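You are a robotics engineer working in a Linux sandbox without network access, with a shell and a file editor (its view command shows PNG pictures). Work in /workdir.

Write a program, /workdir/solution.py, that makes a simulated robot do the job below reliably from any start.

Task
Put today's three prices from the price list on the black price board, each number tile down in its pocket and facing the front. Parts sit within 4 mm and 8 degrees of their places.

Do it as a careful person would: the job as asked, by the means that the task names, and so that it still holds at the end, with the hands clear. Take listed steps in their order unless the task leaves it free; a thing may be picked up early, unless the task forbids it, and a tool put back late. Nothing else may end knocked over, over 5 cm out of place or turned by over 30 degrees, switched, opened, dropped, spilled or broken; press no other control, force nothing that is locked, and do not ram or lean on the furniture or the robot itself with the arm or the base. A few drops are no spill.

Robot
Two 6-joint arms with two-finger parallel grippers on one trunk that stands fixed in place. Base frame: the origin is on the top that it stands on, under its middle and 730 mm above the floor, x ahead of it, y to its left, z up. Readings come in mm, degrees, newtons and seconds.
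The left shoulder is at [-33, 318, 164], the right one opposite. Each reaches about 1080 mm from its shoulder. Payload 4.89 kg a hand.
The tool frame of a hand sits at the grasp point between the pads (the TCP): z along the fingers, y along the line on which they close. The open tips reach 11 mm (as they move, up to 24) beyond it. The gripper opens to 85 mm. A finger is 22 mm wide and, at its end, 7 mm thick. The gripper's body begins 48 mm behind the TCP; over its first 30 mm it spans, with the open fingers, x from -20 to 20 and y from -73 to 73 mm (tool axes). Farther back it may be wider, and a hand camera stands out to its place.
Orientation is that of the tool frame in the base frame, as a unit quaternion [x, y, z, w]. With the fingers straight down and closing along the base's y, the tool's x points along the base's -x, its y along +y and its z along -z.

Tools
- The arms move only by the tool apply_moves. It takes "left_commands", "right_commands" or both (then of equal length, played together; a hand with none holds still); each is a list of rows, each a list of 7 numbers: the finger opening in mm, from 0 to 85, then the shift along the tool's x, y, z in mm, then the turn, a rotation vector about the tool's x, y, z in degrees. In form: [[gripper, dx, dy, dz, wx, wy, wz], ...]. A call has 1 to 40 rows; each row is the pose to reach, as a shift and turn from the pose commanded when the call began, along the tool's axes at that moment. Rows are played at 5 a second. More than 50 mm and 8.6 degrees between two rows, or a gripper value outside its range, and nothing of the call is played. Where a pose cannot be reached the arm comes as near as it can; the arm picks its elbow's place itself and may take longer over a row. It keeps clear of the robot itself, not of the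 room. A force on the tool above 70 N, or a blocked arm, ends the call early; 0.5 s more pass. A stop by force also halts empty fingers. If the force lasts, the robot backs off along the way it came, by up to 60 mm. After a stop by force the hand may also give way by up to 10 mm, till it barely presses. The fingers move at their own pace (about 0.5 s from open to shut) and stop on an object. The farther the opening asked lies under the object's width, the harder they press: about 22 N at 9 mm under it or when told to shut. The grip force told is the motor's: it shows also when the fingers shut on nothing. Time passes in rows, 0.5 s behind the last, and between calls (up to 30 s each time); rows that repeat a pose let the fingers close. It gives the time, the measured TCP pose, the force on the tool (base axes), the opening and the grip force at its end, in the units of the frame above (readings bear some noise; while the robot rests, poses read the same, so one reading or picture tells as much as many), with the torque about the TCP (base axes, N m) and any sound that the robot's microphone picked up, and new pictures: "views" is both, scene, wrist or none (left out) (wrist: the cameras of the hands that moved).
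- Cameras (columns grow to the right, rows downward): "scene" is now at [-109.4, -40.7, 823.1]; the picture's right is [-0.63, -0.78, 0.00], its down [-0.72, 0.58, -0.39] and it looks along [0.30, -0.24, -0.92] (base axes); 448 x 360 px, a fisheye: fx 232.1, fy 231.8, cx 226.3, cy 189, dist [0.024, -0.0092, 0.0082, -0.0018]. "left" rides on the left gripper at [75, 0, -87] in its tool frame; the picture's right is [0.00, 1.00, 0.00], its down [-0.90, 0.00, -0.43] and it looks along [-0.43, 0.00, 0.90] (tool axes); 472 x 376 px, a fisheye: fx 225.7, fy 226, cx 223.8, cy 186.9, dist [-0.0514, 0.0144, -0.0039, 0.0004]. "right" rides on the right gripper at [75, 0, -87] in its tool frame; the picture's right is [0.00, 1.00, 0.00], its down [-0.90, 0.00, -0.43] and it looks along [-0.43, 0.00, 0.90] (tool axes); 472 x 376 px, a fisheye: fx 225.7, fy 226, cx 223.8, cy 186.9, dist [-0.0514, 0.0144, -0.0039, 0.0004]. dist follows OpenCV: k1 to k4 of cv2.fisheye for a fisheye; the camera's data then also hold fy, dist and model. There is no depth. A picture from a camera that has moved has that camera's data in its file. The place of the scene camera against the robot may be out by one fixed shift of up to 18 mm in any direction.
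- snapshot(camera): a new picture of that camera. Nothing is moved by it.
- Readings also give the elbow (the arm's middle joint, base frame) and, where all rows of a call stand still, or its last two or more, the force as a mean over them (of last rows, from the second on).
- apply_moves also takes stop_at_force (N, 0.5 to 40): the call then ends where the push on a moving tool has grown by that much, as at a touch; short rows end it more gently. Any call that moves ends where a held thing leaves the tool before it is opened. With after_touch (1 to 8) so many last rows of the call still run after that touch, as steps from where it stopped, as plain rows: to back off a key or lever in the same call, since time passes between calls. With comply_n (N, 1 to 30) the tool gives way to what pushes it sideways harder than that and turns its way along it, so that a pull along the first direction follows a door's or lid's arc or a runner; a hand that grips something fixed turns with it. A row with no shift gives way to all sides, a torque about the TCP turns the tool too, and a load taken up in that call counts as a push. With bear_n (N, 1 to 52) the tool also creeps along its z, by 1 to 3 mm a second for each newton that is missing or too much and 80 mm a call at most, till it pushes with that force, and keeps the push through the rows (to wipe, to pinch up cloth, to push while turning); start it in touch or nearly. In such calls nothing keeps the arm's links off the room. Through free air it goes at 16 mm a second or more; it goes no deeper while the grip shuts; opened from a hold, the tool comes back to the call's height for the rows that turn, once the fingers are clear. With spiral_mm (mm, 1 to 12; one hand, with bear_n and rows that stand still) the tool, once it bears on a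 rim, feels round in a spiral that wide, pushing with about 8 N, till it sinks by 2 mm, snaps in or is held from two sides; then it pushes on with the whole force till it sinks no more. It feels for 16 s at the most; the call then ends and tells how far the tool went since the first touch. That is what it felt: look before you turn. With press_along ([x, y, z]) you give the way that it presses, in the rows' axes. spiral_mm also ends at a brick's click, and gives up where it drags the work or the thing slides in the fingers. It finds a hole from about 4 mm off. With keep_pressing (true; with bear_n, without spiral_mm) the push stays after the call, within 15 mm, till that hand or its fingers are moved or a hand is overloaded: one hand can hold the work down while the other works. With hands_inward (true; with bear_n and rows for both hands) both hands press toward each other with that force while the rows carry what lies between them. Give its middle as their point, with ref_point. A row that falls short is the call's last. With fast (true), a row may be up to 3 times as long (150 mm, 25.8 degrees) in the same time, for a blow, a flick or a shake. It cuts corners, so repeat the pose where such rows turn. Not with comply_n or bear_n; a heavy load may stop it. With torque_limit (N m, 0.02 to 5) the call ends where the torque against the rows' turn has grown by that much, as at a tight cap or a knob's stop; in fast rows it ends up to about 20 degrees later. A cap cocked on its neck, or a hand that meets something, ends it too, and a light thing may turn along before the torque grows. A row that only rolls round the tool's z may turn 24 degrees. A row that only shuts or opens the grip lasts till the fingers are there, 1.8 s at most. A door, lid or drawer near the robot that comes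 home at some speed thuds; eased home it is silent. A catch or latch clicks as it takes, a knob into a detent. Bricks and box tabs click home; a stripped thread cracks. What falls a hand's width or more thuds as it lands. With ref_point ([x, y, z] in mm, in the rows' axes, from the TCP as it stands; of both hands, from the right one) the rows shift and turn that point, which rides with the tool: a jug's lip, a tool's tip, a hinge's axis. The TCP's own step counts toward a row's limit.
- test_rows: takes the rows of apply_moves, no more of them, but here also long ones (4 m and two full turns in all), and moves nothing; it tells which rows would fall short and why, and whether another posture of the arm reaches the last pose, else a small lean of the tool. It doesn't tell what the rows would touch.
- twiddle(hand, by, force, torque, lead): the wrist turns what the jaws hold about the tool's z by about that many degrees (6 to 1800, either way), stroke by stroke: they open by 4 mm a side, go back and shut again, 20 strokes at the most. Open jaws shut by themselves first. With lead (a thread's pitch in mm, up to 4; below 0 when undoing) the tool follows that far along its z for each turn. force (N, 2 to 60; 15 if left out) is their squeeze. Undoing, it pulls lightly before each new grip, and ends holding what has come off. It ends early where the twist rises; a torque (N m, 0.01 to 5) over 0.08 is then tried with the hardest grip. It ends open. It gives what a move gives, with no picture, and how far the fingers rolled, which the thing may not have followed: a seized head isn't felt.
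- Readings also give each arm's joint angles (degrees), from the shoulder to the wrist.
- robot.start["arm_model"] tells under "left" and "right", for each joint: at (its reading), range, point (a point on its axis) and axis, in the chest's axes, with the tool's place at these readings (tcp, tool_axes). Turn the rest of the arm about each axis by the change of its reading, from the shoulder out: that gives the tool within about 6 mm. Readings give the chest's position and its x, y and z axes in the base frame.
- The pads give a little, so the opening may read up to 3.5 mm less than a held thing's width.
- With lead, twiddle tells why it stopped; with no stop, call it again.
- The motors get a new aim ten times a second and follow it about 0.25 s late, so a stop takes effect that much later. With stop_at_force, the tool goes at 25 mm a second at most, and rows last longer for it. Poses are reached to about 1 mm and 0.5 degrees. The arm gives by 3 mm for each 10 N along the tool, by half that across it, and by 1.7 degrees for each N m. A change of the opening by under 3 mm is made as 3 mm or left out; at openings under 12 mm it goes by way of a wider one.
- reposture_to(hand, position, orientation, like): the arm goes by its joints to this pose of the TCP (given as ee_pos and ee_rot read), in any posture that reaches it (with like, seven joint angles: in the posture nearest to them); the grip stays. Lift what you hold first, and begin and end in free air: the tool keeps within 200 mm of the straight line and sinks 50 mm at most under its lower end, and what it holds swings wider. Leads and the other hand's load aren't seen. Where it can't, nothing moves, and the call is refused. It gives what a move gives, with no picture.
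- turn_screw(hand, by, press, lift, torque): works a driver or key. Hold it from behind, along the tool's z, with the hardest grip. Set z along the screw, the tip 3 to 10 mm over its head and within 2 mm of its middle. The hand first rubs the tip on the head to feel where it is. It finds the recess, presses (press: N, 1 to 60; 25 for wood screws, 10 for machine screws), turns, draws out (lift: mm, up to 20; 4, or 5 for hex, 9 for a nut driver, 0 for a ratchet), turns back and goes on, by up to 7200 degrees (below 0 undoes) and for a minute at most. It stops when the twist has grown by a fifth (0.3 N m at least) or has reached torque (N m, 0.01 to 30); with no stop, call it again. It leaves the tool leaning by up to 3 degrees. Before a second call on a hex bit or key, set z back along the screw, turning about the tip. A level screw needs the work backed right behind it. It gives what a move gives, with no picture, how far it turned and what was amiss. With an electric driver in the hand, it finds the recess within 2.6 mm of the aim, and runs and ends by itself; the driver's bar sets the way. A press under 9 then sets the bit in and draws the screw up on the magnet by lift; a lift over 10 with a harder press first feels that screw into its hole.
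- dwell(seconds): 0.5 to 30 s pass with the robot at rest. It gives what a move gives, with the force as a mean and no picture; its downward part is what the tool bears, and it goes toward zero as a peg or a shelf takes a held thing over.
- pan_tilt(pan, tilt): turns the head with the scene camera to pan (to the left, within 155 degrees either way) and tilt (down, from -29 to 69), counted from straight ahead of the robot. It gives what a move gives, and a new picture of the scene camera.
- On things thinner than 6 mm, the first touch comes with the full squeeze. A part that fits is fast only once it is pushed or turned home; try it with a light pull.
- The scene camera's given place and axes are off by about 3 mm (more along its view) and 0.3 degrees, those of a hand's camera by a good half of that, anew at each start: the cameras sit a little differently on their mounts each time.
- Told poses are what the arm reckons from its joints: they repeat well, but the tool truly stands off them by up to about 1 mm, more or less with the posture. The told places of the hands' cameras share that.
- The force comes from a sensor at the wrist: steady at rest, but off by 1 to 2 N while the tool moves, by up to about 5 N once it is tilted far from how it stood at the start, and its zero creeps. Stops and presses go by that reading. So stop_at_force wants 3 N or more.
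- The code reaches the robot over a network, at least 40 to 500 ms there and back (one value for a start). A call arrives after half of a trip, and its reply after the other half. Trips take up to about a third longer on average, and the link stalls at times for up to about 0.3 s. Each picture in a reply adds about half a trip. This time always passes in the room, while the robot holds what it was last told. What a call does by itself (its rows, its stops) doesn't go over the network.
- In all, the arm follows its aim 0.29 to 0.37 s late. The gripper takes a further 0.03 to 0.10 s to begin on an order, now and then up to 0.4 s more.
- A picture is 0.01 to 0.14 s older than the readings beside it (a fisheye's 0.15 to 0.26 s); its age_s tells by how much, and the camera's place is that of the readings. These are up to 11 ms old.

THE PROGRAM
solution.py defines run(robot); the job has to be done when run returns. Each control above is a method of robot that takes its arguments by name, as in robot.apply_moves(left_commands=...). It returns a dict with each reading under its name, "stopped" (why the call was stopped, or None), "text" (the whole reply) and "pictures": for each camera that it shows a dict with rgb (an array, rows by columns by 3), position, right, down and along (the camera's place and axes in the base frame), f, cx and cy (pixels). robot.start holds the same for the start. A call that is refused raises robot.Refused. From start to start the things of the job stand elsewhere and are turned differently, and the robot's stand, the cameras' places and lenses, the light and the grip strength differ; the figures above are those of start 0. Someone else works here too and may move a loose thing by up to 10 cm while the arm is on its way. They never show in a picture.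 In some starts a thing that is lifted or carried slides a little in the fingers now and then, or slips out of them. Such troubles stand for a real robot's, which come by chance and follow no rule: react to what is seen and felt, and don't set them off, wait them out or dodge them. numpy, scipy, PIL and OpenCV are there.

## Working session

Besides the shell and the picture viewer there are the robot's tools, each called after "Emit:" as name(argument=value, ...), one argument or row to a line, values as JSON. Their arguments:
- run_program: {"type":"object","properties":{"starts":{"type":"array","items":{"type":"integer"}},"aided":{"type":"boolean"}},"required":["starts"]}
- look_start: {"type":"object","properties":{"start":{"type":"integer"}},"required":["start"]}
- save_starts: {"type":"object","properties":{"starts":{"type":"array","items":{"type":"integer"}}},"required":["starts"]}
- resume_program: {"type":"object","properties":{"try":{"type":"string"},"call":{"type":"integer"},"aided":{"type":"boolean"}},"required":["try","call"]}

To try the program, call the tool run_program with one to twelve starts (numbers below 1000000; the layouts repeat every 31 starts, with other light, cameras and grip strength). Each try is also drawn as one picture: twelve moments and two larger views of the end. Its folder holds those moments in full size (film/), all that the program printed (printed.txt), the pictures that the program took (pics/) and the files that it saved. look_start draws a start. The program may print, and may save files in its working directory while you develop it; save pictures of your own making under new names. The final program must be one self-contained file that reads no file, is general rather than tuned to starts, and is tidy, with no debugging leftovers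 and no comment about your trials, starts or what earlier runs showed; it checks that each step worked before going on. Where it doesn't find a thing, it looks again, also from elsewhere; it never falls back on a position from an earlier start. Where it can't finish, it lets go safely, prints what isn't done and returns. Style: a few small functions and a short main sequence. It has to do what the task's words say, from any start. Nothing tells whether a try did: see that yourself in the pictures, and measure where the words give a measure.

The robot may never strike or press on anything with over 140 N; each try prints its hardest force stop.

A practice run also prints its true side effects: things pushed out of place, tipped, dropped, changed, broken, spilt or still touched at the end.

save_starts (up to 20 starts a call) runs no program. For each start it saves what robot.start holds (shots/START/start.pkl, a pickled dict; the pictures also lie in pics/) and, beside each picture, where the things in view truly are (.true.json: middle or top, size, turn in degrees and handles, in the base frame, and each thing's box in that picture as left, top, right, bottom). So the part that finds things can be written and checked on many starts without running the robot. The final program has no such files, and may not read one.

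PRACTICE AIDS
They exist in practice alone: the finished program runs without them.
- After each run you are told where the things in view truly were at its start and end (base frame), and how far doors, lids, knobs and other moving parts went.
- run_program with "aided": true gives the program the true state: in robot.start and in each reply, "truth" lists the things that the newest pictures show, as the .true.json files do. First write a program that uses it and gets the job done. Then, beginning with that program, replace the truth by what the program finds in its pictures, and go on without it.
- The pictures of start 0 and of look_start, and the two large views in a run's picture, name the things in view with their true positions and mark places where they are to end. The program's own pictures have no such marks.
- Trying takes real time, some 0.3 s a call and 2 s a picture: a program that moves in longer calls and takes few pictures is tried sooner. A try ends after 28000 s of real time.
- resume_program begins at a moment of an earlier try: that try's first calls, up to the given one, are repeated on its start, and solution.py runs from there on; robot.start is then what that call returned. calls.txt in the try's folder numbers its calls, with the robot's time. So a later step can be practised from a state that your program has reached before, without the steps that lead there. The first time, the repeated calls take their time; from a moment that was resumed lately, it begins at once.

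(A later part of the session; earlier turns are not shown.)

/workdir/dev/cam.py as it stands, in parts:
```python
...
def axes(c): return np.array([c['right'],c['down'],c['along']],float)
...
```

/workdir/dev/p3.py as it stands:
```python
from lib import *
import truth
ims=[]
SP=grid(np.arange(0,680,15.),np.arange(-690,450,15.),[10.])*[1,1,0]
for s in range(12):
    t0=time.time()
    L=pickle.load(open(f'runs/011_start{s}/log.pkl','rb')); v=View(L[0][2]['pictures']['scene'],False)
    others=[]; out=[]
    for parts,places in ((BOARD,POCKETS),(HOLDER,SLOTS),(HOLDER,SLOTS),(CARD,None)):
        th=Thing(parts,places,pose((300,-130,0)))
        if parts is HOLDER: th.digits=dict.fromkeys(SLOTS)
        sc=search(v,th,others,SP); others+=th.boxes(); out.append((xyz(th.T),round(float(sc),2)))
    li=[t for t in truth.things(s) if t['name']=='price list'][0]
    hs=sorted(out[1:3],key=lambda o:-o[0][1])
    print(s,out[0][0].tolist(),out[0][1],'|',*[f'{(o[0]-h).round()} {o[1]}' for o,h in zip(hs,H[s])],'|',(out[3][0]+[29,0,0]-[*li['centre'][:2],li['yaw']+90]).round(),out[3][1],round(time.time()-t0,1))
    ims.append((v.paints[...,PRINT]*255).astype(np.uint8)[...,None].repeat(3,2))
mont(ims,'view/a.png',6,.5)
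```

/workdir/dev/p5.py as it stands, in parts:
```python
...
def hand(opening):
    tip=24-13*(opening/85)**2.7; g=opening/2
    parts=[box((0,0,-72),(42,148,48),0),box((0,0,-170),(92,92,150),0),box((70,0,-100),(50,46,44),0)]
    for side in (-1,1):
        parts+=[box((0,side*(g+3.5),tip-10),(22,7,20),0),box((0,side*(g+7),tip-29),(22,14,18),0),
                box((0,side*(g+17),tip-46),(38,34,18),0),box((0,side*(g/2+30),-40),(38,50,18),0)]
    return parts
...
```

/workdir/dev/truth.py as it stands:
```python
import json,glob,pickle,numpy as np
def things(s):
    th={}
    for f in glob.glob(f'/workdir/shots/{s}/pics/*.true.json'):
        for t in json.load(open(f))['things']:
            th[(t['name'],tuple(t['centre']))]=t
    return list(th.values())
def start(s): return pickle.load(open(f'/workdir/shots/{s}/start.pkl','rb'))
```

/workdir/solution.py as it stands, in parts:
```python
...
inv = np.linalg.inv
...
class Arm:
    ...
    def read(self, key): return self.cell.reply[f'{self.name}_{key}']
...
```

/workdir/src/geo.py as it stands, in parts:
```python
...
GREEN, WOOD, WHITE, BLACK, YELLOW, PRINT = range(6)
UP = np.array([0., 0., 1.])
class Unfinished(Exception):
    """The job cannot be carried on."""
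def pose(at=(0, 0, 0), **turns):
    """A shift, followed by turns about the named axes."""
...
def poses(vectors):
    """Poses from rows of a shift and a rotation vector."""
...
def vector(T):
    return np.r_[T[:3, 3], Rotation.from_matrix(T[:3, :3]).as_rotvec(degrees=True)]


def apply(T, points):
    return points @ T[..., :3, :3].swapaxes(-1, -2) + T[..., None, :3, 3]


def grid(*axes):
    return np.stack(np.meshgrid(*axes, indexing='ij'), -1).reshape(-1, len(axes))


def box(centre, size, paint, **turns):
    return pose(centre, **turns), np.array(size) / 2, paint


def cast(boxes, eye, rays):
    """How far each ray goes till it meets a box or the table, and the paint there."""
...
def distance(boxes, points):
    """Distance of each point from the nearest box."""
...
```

View /workdir/view/b.png

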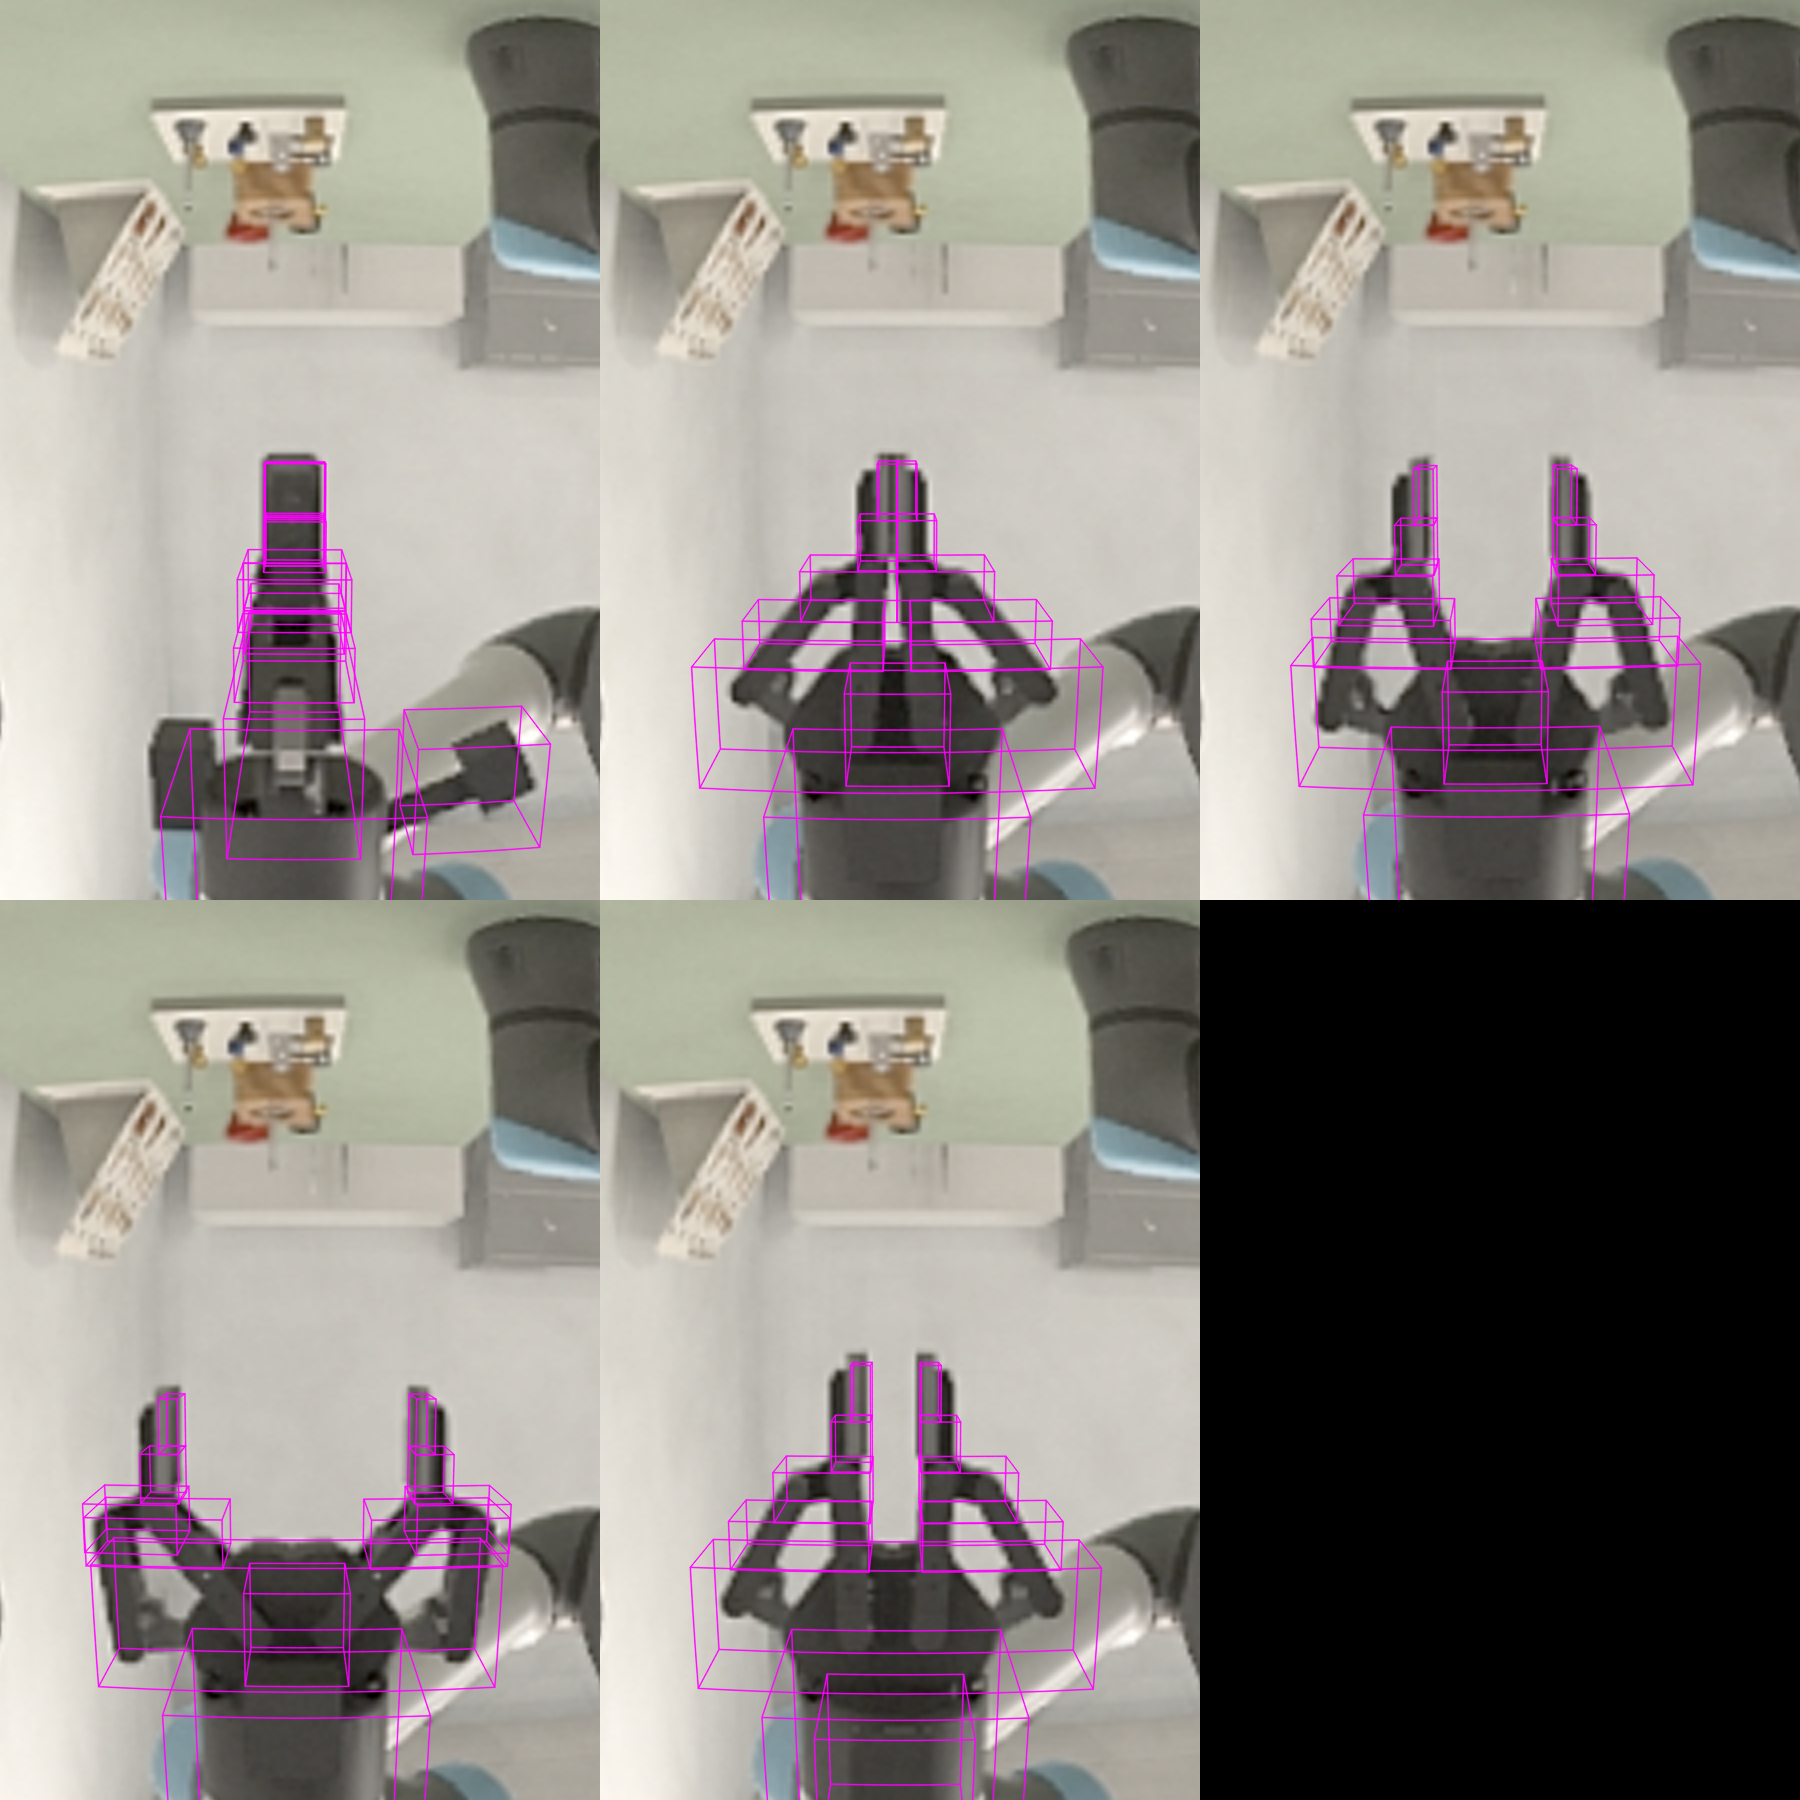

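```bash
cd /workdir; cat > src/things.py <<'E'

TILE = np.array([5., 32., 50.])
POCKET_DEPTH = 12
POCKETS = {(row, k): pose((50 * row, 40 * k, 33 + 36 * row))
           for row, count in enumerate((3, 4, 4)) for k in range(count)}
SLOTS = {(row, k): pose((55 * row, 45 * k, 32)) for row in (-1, 0, 1) for k in (-1, 0, 1)}
BOARD = [part for row in range(3) for part in (
    box((12.5 + 50 * row, 129, 10 + 18 * row), (50, 310, 20 + 36 * row), BLACK),
    box((50 * row, 212.5, 38 + 36 * row), (5, 133, 36), YELLOW))]
BOARD += [part for T in POCKETS.values() for part in (
    box(T[:3, 3] - 13 * UP, (13, 39.5, .2), WHITE), box(T[:3, 3] - 13 * UP, (7.5, 34, .3), BLACK))]
HOLDER = [box((0, 0, 9), (150, 144, 18), WOOD)]
CARD = [box((0, 0, 134), (3, 420, 300), WHITE, y=27), box((-7, 0, 120), (4, 380, 150), PRINT, y=27),
        box((96, 0, 133), (3, 420, 272), WHITE, y=-12)]


class Thing:
    """Boxes at a pose, with places for tiles and the digits of the tiles that stand there."""

    def __init__(self, parts, places, T):
        self.parts, self.places, self.T, self.digits = parts, places, T, {}

    def place(self, key):
        return self.T @ self.places[key]

    def boxes(self):
        tiles = [(self.places[key], TILE / 2, WHITE) for key in self.digits]
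        return [(self.T @ T, half, paint) for T, half, paint in self.parts + tiles]

E
cat > src/view.py <<'E'

class Camera:
    """A fisheye camera at the place where it took a picture."""

    def __init__(self, picture, on_hand=True):
        self.camera, self.on_hand = picture, on_hand
        self.eye = np.array(picture['position'], float)
        self.axes = np.array([picture[key] for key in ('right', 'down', 'along')], float)

    def bend(self, angle):
        return angle * np.polyval([*self.camera['dist'][::-1], 1], angle ** 2)

    def project(self, points):
        """Columns and rows of the points, and whether they are in the picture, clear of the hand."""
        c = self.camera
        x, y, z = np.moveaxis((points - self.eye) @ self.axes.T, -1, 0)
        radius = np.hypot(x, y) + 1e-9
        angle = np.arctan2(radius, z)
        scale = self.bend(angle) / radius
        u, v = c['f'] * x * scale + c['cx'], c['fy'] * y * scale + c['cy']
        rows, columns = c['rgb'].shape[:2]
        seen = (angle < 1.02) & (u > 0) & (u < columns - 1) & (v > 0) & (v < rows - 1)
        if self.on_hand:
            seen &= v - c['cy'] < np.clip(.7 * abs(u - c['cx']) - 25, 12, 50)
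        return u * seen, v * seen, seen

    def expects(self, boxes, points):
        """What should be seen in the direction of each point: its place and its paint."""
        rays = (points - self.eye) / norm(points - self.eye, axis=1, keepdims=True)
        depth, paint = cast(boxes, self.eye, rays)
        return self.eye + rays * depth[:, None], paint


class View(Camera):
    """A picture, balanced on the green of the table, whose pixels are sorted into paints."""

    def __init__(self, picture, on_hand=True):
        super().__init__(picture, on_hand)
        self.rgb = picture['rgb'].astype(np.float32) + 1
        smooth = cv2.GaussianBlur(self.rgb, (0, 0), 2).reshape(-1, 3)
        smooth = smooth[(smooth[:, 1] > smooth[:, 1].max() / 4) & (smooth[:, 2] > .6 * smooth[:, 1])]
        greenness = smooth[:, 1] / smooth[:, ::2].max(1)
        self.rgb /= np.median(smooth[greenness >= np.percentile(greenness, 90)], 0)
        r, light, b = np.log(cv2.GaussianBlur(self.rgb, (0, 0), .6)).transpose(2, 0, 1)
        r, b = r - light, b - light
        paint = np.select([(b < -.4) & (r < .3), (b < -.07) & (r > .15) & (r < .6), r > .4,
                           (r + .7 * b < .11) & (light > -.9), light < -.45],
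                          [YELLOW, WOOD, WHITE, GREEN, BLACK], WHITE)
        paints = np.eye(PRINT + 1, dtype=np.float32)[paint]
        ink = (b > .16) & (r > 0) & (cv2.dilate(light, np.ones((5, 5))) > np.maximum(light + .3, .1))
        paints[..., PRINT] = cv2.dilate(ink.astype(np.uint8), np.ones((9, 9)))
        self.paints = cv2.GaussianBlur(paints, (0, 0), .8)

    def shows(self, points, paint, unseen=0.):
        """How much the picture shows that paint at each point."""
        u, v, seen = self.project(points)
        return np.where(seen, self.paints[np.rint(v).astype(int), np.rint(u).astype(int), paint], unseen)

    def face(self, T, lefts, heights):
        """The colours on the y-z plane of a pose, as seen squarely from its front."""
        points = apply(T, grid([0.], heights, lefts)[:, [0, 2, 1]]).reshape(len(heights), -1, 3)
        u, v, _ = self.project(points)
        return cv2.remap(self.rgb, u.astype(np.float32), v.astype(np.float32), cv2.INTER_LINEAR)


def climb(score, T, spread, rounds):
    """Improves a pose by ever smaller random nudges."""
    random = np.random.default_rng(0)
    for k in range(rounds):
        options = T @ poses(np.r_[np.zeros((1, 6)), random.normal(size=(50, 6)) * spread * .75 ** k])
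        T = options[np.argmax(score(options))]
    return T


def likeness(view, thing, others, count):
    """A function that tells, from 0 to 1, how well poses of the thing agree with the view."""
    random = np.random.default_rng(0)
    boxes = thing.boxes()
    aims = np.concatenate([apply(T, random.uniform(-1, 1, (count // len(boxes), 3)) * (half + 2 + half.max() / 6))
                           for T, half, _ in boxes])
    points, paint = view.expects(boxes + others, aims)
    keep = view.project(points)[2] & (distance(others, points) > .1) & (distance(boxes, points) < 70)
    points, paint = apply(inv(thing.T), points[keep]), paint[keep]
    weight = np.bincount(paint, minlength=1)[paint] ** -.5
    return lambda options: view.shows(apply(options, points), paint, .3) @ weight / max(weight.sum(), 1)


def fit(view, thing, others, spread=4):
    """Moves the thing's model onto what the view shows; gives the likeness."""
    for size in (spread, spread / 3):
        score = likeness(view, thing, others, 4000)
        thing.T = climb(score, thing.T, size * np.array([1, 1, 0, 0, 0, .6]), 9)
    return score(thing.T[None])[0]


def search(view, thing, others, spots):
    """Tries the thing on all free spots, facing the robot more or less; gives the best likeness."""
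    score = likeness(view, thing, [], 250)
    spots = spots[distance(others, spots) > 30]
    turned = [poses(np.c_[spots, np.tile((0, 0, turn), (len(spots), 1))]) for turn in range(-50, 51, 10)]
    firsts = np.array([options[np.argmax(score(options))] for options in turned])
    found = []
    for thing.T in firsts[np.argsort(-score(firsts))[:4]]:
        found.append((fit(view, thing, others, 8), thing.T))
    best, thing.T = max(found, key=lambda pair: pair[0])
    return best

E
cat > src/arm.py <<'E'

DOWN = pose(y=180)
TRAVEL_GAP = 12


def reach_of_tips(opening):
    return 24 - 13 * (opening / 85) ** 2.7


def surface(boxes, spacing):
    """Points all over the boxes."""
    points = []
    for T, half, _ in boxes:
        unit = grid(*[np.linspace(-1, 1, int(2 * h / spacing) + 2) for h in half])
        points.append(apply(T, unit[abs(unit).max(1) == 1] * half))
    return np.concatenate(points)


def hand_shape(opening):
    """Points on the fingers, the linkage, the body, the camera and the wrist, in the tool frame."""
    tip, gap = reach_of_tips(opening), opening / 2
    fingers = [box((0, side * (gap + thick / 2), tip - back), (22, thick, long), BLACK)
               for side in (-1, 1) for thick, back, long in ((7, 2.5, 5), (14, 22, 34))]
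    links = [part for side in (-1, 1) for part in (
        box((0, side * (gap + 18), tip - 46), (34, 36, 18), BLACK),
        box((0, side * (gap / 2 + 32), -40), (42, 54, 18), BLACK))]
    body = [box((0, 0, -64), (48, 150, 36), BLACK), box((20, 0, -102), (156, 92, 50), BLACK)]
    wrist = [box((0, 0, -160), (100, 100, 70), BLACK), box((0, 0, -240), (150, 150, 90), BLACK)]
    return np.r_[surface(fingers, 7), surface(links, 13), surface(body, 18), surface(wrist, 45)]


def raised(T, rise):
    return pose(rise * UP) @ T


def backed(T, way):
    return T @ pose(-way * UP)


def slant(T):
    """Angle between a tool pose's fingers and straight down."""
    return np.degrees(np.arccos(np.clip(-T[2, 2], -1, 1)))


class Arm:
    """One arm. It moves on arcs round its base, with the wrist's roll kept within its range."""

    def __init__(self, robot, name):
        self.robot, self.name, self.reply, self.opening = robot, name, robot.start, 18
        self.base = np.array(robot.start['arm_model'][name]['point'][0]) * (1, 1, 0)
        self.side = np.sign(self.base[1])
        self.first_tool, self.first_camera = self.tool(), Camera(robot.start['pictures'][name])
        self.mount = apply(inv(self.first_tool), self.first_camera.eye[None])[0]

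    def reading(self, key):
        return self.reply[f'{self.name}_{key}']

    def tool(self):
        T = pose(self.reading('ee_pos'))
        T[:3, :3] = Rotation.from_quat(self.reading('ee_rot')).as_matrix()
        return T

    def polar(self, T):
        """Radius, bearing and height about the base, and the turn away from the easiest wrist."""
        x, y, z = T[:3, 3] - self.base
        bearing = np.degrees(np.arctan2(y, x))
        return np.r_[np.hypot(x, y), bearing, z, vector(pose(z=-bearing - 20 * self.side) @ T @ DOWN)[3:]]

    def cartesian(self, q):
        upright = pose(self.base, z=q[1]) @ pose((q[0], 0, q[2]), z=20 * self.side)
        return upright @ poses([(0, 0, 0, *q[3:])])[0] @ DOWN

    def path(self, stops, step=40):
        """Poses from the first stop through the others, at most a step and 8 degrees apart."""
        path = []
        for a, b in itertools.pairwise(map(self.polar, stops)):
            d = b - a
            length = norm([d[0], np.radians(d[1]) * max(a[0], b[0]), d[2]])
            count = int(max(length / step, (abs(d[1]) + norm(d[3:])) / 8)) + 1
            path += [self.cartesian(a + d * k / count) for k in range(1, count + 1)]
        return path

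    def rows(self, path):
        back = inv(self.tool())
        return {f'{self.name}_commands': [[self.opening, *vector(back @ T).tolist()] for T in path]}

    def reaches(self, stops):
        path = self.path([self.tool(), *stops])
        path = [path[round(k)] for k in np.linspace(0, len(path) - 1, min(len(path), 40))]
        try:
            return 'short' not in self.robot.test_rows(**self.rows(path))['text']
        except self.robot.Refused:
            return False

    def play(self, path, **options):
        """Plays the poses in one call; tells whether it ran to its end."""
        self.reply = self.robot.apply_moves(**self.rows(path), **options)
        return not self.reply['stopped']

    def move(self, *stops, step=40):
        """Goes through the stops; tells whether it arrived."""
        path = self.path([self.tool(), *stops], step)
        for k in range(0, len(path), 18):
            part = path[k:k + 18]
            if not self.play(part + part[-1:] * 2):
                return False
        return norm((self.tool() - stops[-1])[:3, 3]) < 6

    def feel(self, goal, step=4):
        """Goes slowly toward the goal till it touches something; gives the way that is left."""
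        self.play(self.path([self.tool(), goal], step), stop_at_force=4)
        return norm((self.tool() - goal)[:3, 3])

    def grip(self, opening):
        self.opening = opening
        self.play([self.tool()] * 4)

    def sees(self, T, points):
        """Whether the hand's camera would have all the points in view with the tool at T."""
        return self.first_camera.project(apply(self.first_tool @ inv(T), points))[2].all()

    def view(self):
        return View(self.robot.snapshot(camera=self.name)['pictures'][self.name])

    def swing(self, radius, bearing, height):
        """Rises, then swings round the base high above the table."""
        now = self.polar(self.tool())
        stops = [raised(self.tool(), max(350 - now[2], 0))]
        stops += [self.cartesian((radius, angle, height, 0, 0, 0)) for angle in (now[1], bearing)]
        if not self.move(*stops):
            raise Unfinished(f'the {self.name} arm is blocked')

    def park(self):
        self.swing(*((380, -10, 450) if self.side > 0 else (270, 157, 600)))

    def come_out(self):
        if self.side < 0:
            self.swing(290, 10, 560)

E
cat > src/cell.py <<'E'

SPOTS = grid(np.arange(0, 680, 15.), np.arange(-690, 450, 15.), [0.])


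def round_about(T, distance_away, azimuth, elevation):
    """A point seen from a pose: azimuth 0 lies before its front, 90 to its right."""
    return (T @ pose(z=azimuth, y=elevation) @ pose((-distance_away, 0, 0)))[:3, 3]


class Cell:
    """The robot and what is known of the things on the table."""

    def __init__(self, robot):
        self.robot, self.things, self.arm = robot, [], None
        self.arms = [Arm(robot, 'left'), Arm(robot, 'right')]

    def boxes(self, without=None):
        return [part for thing in self.things if thing is not without for part in thing.boxes()]

    def use(self, arm):
        """Lets only this arm, or none, be over the table."""
        if arm is not self.arm:
            if self.arm:
                self.arm.park()
            if arm:
                arm.come_out()
            self.arm = arm

    def arms_for(self, point):
        """Brings out the arms that may reach the point one after the other, the likelier first."""
        def remoteness(arm):
            return norm(point - arm.base) - 100 * (arm is self.arm)
        for arm in sorted(self.arms, key=remoteness):
            if norm(point - arm.base) < 1050:
                self.use(arm)
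                yield arm

    def gap(self, path, shape):
        """The least room between the things and a shape that rides along the poses."""
        points = apply(np.array(path), shape)
        return min(distance(self.boxes(), points).min(), points[..., 2].min())

    def route(self, start, goal, shape):
        """The lowest way up, across and down that keeps a shape off the things, or None."""
        for height in (0, 130, 170, 210, 260, 330, 400):
            over = [raised(T, max(height - T[2, 3], 0)) for T in (start, goal)]
            if (self.gap([over[0], *self.arm.path(over)], shape) > TRAVEL_GAP
                    and self.gap(self.arm.path([over[1], goal], 20), shape) > 2):
                return [*over, goal]
        return None

    def look(self, points, eye):
        """A view of the points from the eye's place, or None if the working arm cannot take it."""
        arm, shape = self.arm, hand_shape(self.arm.opening)
        x, y, _ = points.mean(0) - eye
        aimed = pose(eye, z=np.degrees(np.arctan2(y, x)))
        options = [aimed @ pose(y=-tilt, z=turn) @ DOWN @ pose(-arm.mount)
                   for tilt in (0, 25, 50) for turn in range(0, 360, 45)]
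        options = [T for T in options if arm.sees(T, points) and self.gap([T], shape) > 2 * TRAVEL_GAP]
        now = arm.polar(arm.tool())
        for T in sorted(options, key=lambda T: 2 * slant(T) + norm((arm.polar(T) - now)[3:]))[:6]:
            stops = self.route(arm.tool(), T, shape)
            if stops and arm.reaches(stops):
                return arm.view() if arm.move(*stops) else None
        return None

    def views(self, points, eyes):
        """Views of the points from those of the eyes that one arm or the other can take."""
        for _ in self.arms_for(points.mean(0)):
            for eye in eyes:
                view = self.look(points, eye)
                if view:
                    yield view

    def overview(self, pan=0):
        self.use(None)
        return View(self.robot.pan_tilt(pan=pan, tilt=66)['pictures']['scene'], on_hand=False)

    def survey(self):
        """Finds the board, the tile holders and the price list from above."""
        for arm in self.arms:
            arm.park()
        for pan in (0, -20, 20):
            view, self.things = self.overview(pan), []
            for parts, places, least in ((BOARD, POCKETS, .5), (HOLDER, SLOTS, .5), (HOLDER, SLOTS, .5), (CARD, {}, .78)):
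                thing = Thing(parts, places, pose((300, -130, 0)))
                thing.digits = dict.fromkeys(places if parts is HOLDER else ())
                if search(view, thing, self.boxes(), SPOTS) > least:
                    self.things.append(thing)
            if len(self.things) == 4:
                self.board, *self.holders, self.card = self.things
                return
        raise Unfinished('the board, the two tile holders and the price list were not all found')

E
cat > dev/harness.py <<'E'

LOG = []
def note(*a):
    open('notes.txt', 'a').write(' '.join(str(np.round(x, 2).tolist()) if isinstance(x, (np.ndarray, np.floating, float)) else str(x) for x in a) + '\n')
def xyz(T): return np.r_[T[:2, 3], np.degrees(np.arctan2(T[1, 0], T[0, 0]))].round(1)
def keep(tag, view, cell, **more):
    LOG.append(dict(tag=tag, pic=view.camera, things=[(t.T.copy(), dict(t.digits)) for t in cell.things], **more))
E
cat > dev/e1.py <<'E'
def run(robot):
    try:
        c = Cell(robot); c.survey(); note([xyz(t.T).tolist() for t in c.things])
        for h in sorted(c.holders, key=lambda h: -h.T[1, 3]):
            pts = surface(h.boxes()[1:], 60); pts = pts[pts[:, 2] > 30]; n = 0
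            eyes = [round_about(raised(h.T, 35), d, a, 50) for d in (210, 280) for a in (0, 30, -30, 55, -55)]
            for v in c.views(pts, eyes):
                keep('holder', v, c); T0 = h.T
                s = fit(v, h, c.boxes(h), 10); note('holder', c.arm.name, v.eye, slant(c.arm.tool()), xyz(T0), xyz(h.T), s, c.arm.reply['t']); n += 1
                if n == 3: break
        card = c.card.T @ pose((0, -100, 134), y=27)
        pts = apply(card, grid([0], [-105, 60], [-110, 80])); n = 0
        for v in c.views(pts, [round_about(card, d, a, e) for d in (260, 330) for e in (20, 35) for a in (0, -20)]):
            keep('card', v, c); T0 = c.card.T
            s = fit(v, c.card, c.boxes(c.card), 10); note('card', c.arm.name, v.eye, slant(c.arm.tool()), xyz(T0), xyz(c.card.T), s, c.arm.reply['t']); n += 1
            if n == 2: break
        b = c.board; mid = b.T @ pose((50, 60, 60)); pts = np.array([b.place(k)[:3, 3] for k in POCKETS]); n = 0
        for v in c.views(pts, [round_about(mid, 200, a, e) for e in (70, 50) for a in (0, -40)]):
            keep('board', v, c); T0 = b.T
            s = fit(v, b, c.boxes(b), 10); note('board', c.arm.name, v.eye, slant(c.arm.tool()), xyz(T0), xyz(b.T), s, c.arm.reply['t']); n += 1
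            if n == 2: break
    finally:
        pickle.dump(LOG, open('log.pkl', 'wb'))
E
cat src/geo.py src/things.py src/view.py src/arm.py src/cell.py dev/harness.py dev/e1.py > solution.py; sed -i 's/Thing(parts,places,pose/Thing(parts,places or {},pose/' dev/p3.py; python3 dev/p3.py; python3 - <<'E'
exec(open('solution.py').read())
print(len(hand_shape(18)))
E
```

```text
0 [226.8, -239.0, -0.3] 0.66 | [-12.  11.   0.] 0.74 [-7. 10.  1.] 0.71 | [-11.  16.   1.] 0.89 4.8
1 [231.7, -247.3, -0.3] 0.64 | [-6.  5.  1.] 0.77 [-8.  2.  2.] 0.72 | [-4.  6.  1.] 0.87 4.7
2 [228.5, -341.9, 0.6] 0.63 | [-10.   5.   1.] 0.74 [-9.  9.  0.] 0.66 | [-11.  14.   1.] 0.87 4.8
3 [249.3, -352.0, 1.1] 0.64 | [ 9. -2.  0.] 0.76 [11. -2.  0.] 0.61 | [26. -8. -6.] 0.85 4.7
4 [128.1, -245.0, 0.0] 0.62 | [-9.  1.  0.] 0.78 [-13.   6.   0.] 0.7 | [-10.   1.   0.] 0.88 4.6
5 [252.3, -345.2, 1.0] 0.65 | [13.  5.  1.] 0.77 [14.  7.  2.] 0.63 | [12.  5.  1.] 0.89 4.6
6 [235.2, -341.3, -0.4] 0.64 | [-0.  6. -0.] 0.77 [2. 5. 0.] 0.62 | [-2.  3.  0.] 0.87 4.6
7 [240.5, -240.7, -0.0] 0.64 | [ 2.  8. -1.] 0.78 [ 3. 10.  1.] 0.69 | [2. 4. 0.] 0.87 4.6
8 [226.4, -246.0, -0.1] 0.63 | [-12.  -1.   1.] 0.73 [-12.   5.   1.] 0.71 | [-2.  1.  0.] 0.87 4.5
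9 [234.8, -242.8, -0.1] 0.65 | [-6.  4.  0.] 0.75 [-6.  9.  1.] 0.71 | [-6.  7.  0.] 0.87 4.8
10 [253.4, -356.0, 1.6] 0.64 | [11. -6.  1.] 0.75 [15. -4. -0.] 0.67 | [23. -9.  4.] 0.87 4.7
11 [95.6, -186.3, 0.5] 0.64 | [ 6. 12.  0.] 0.62 [ 9. 13.  1.] 0.72 | [9. 8. 1.] 0.89 4.9
950
```

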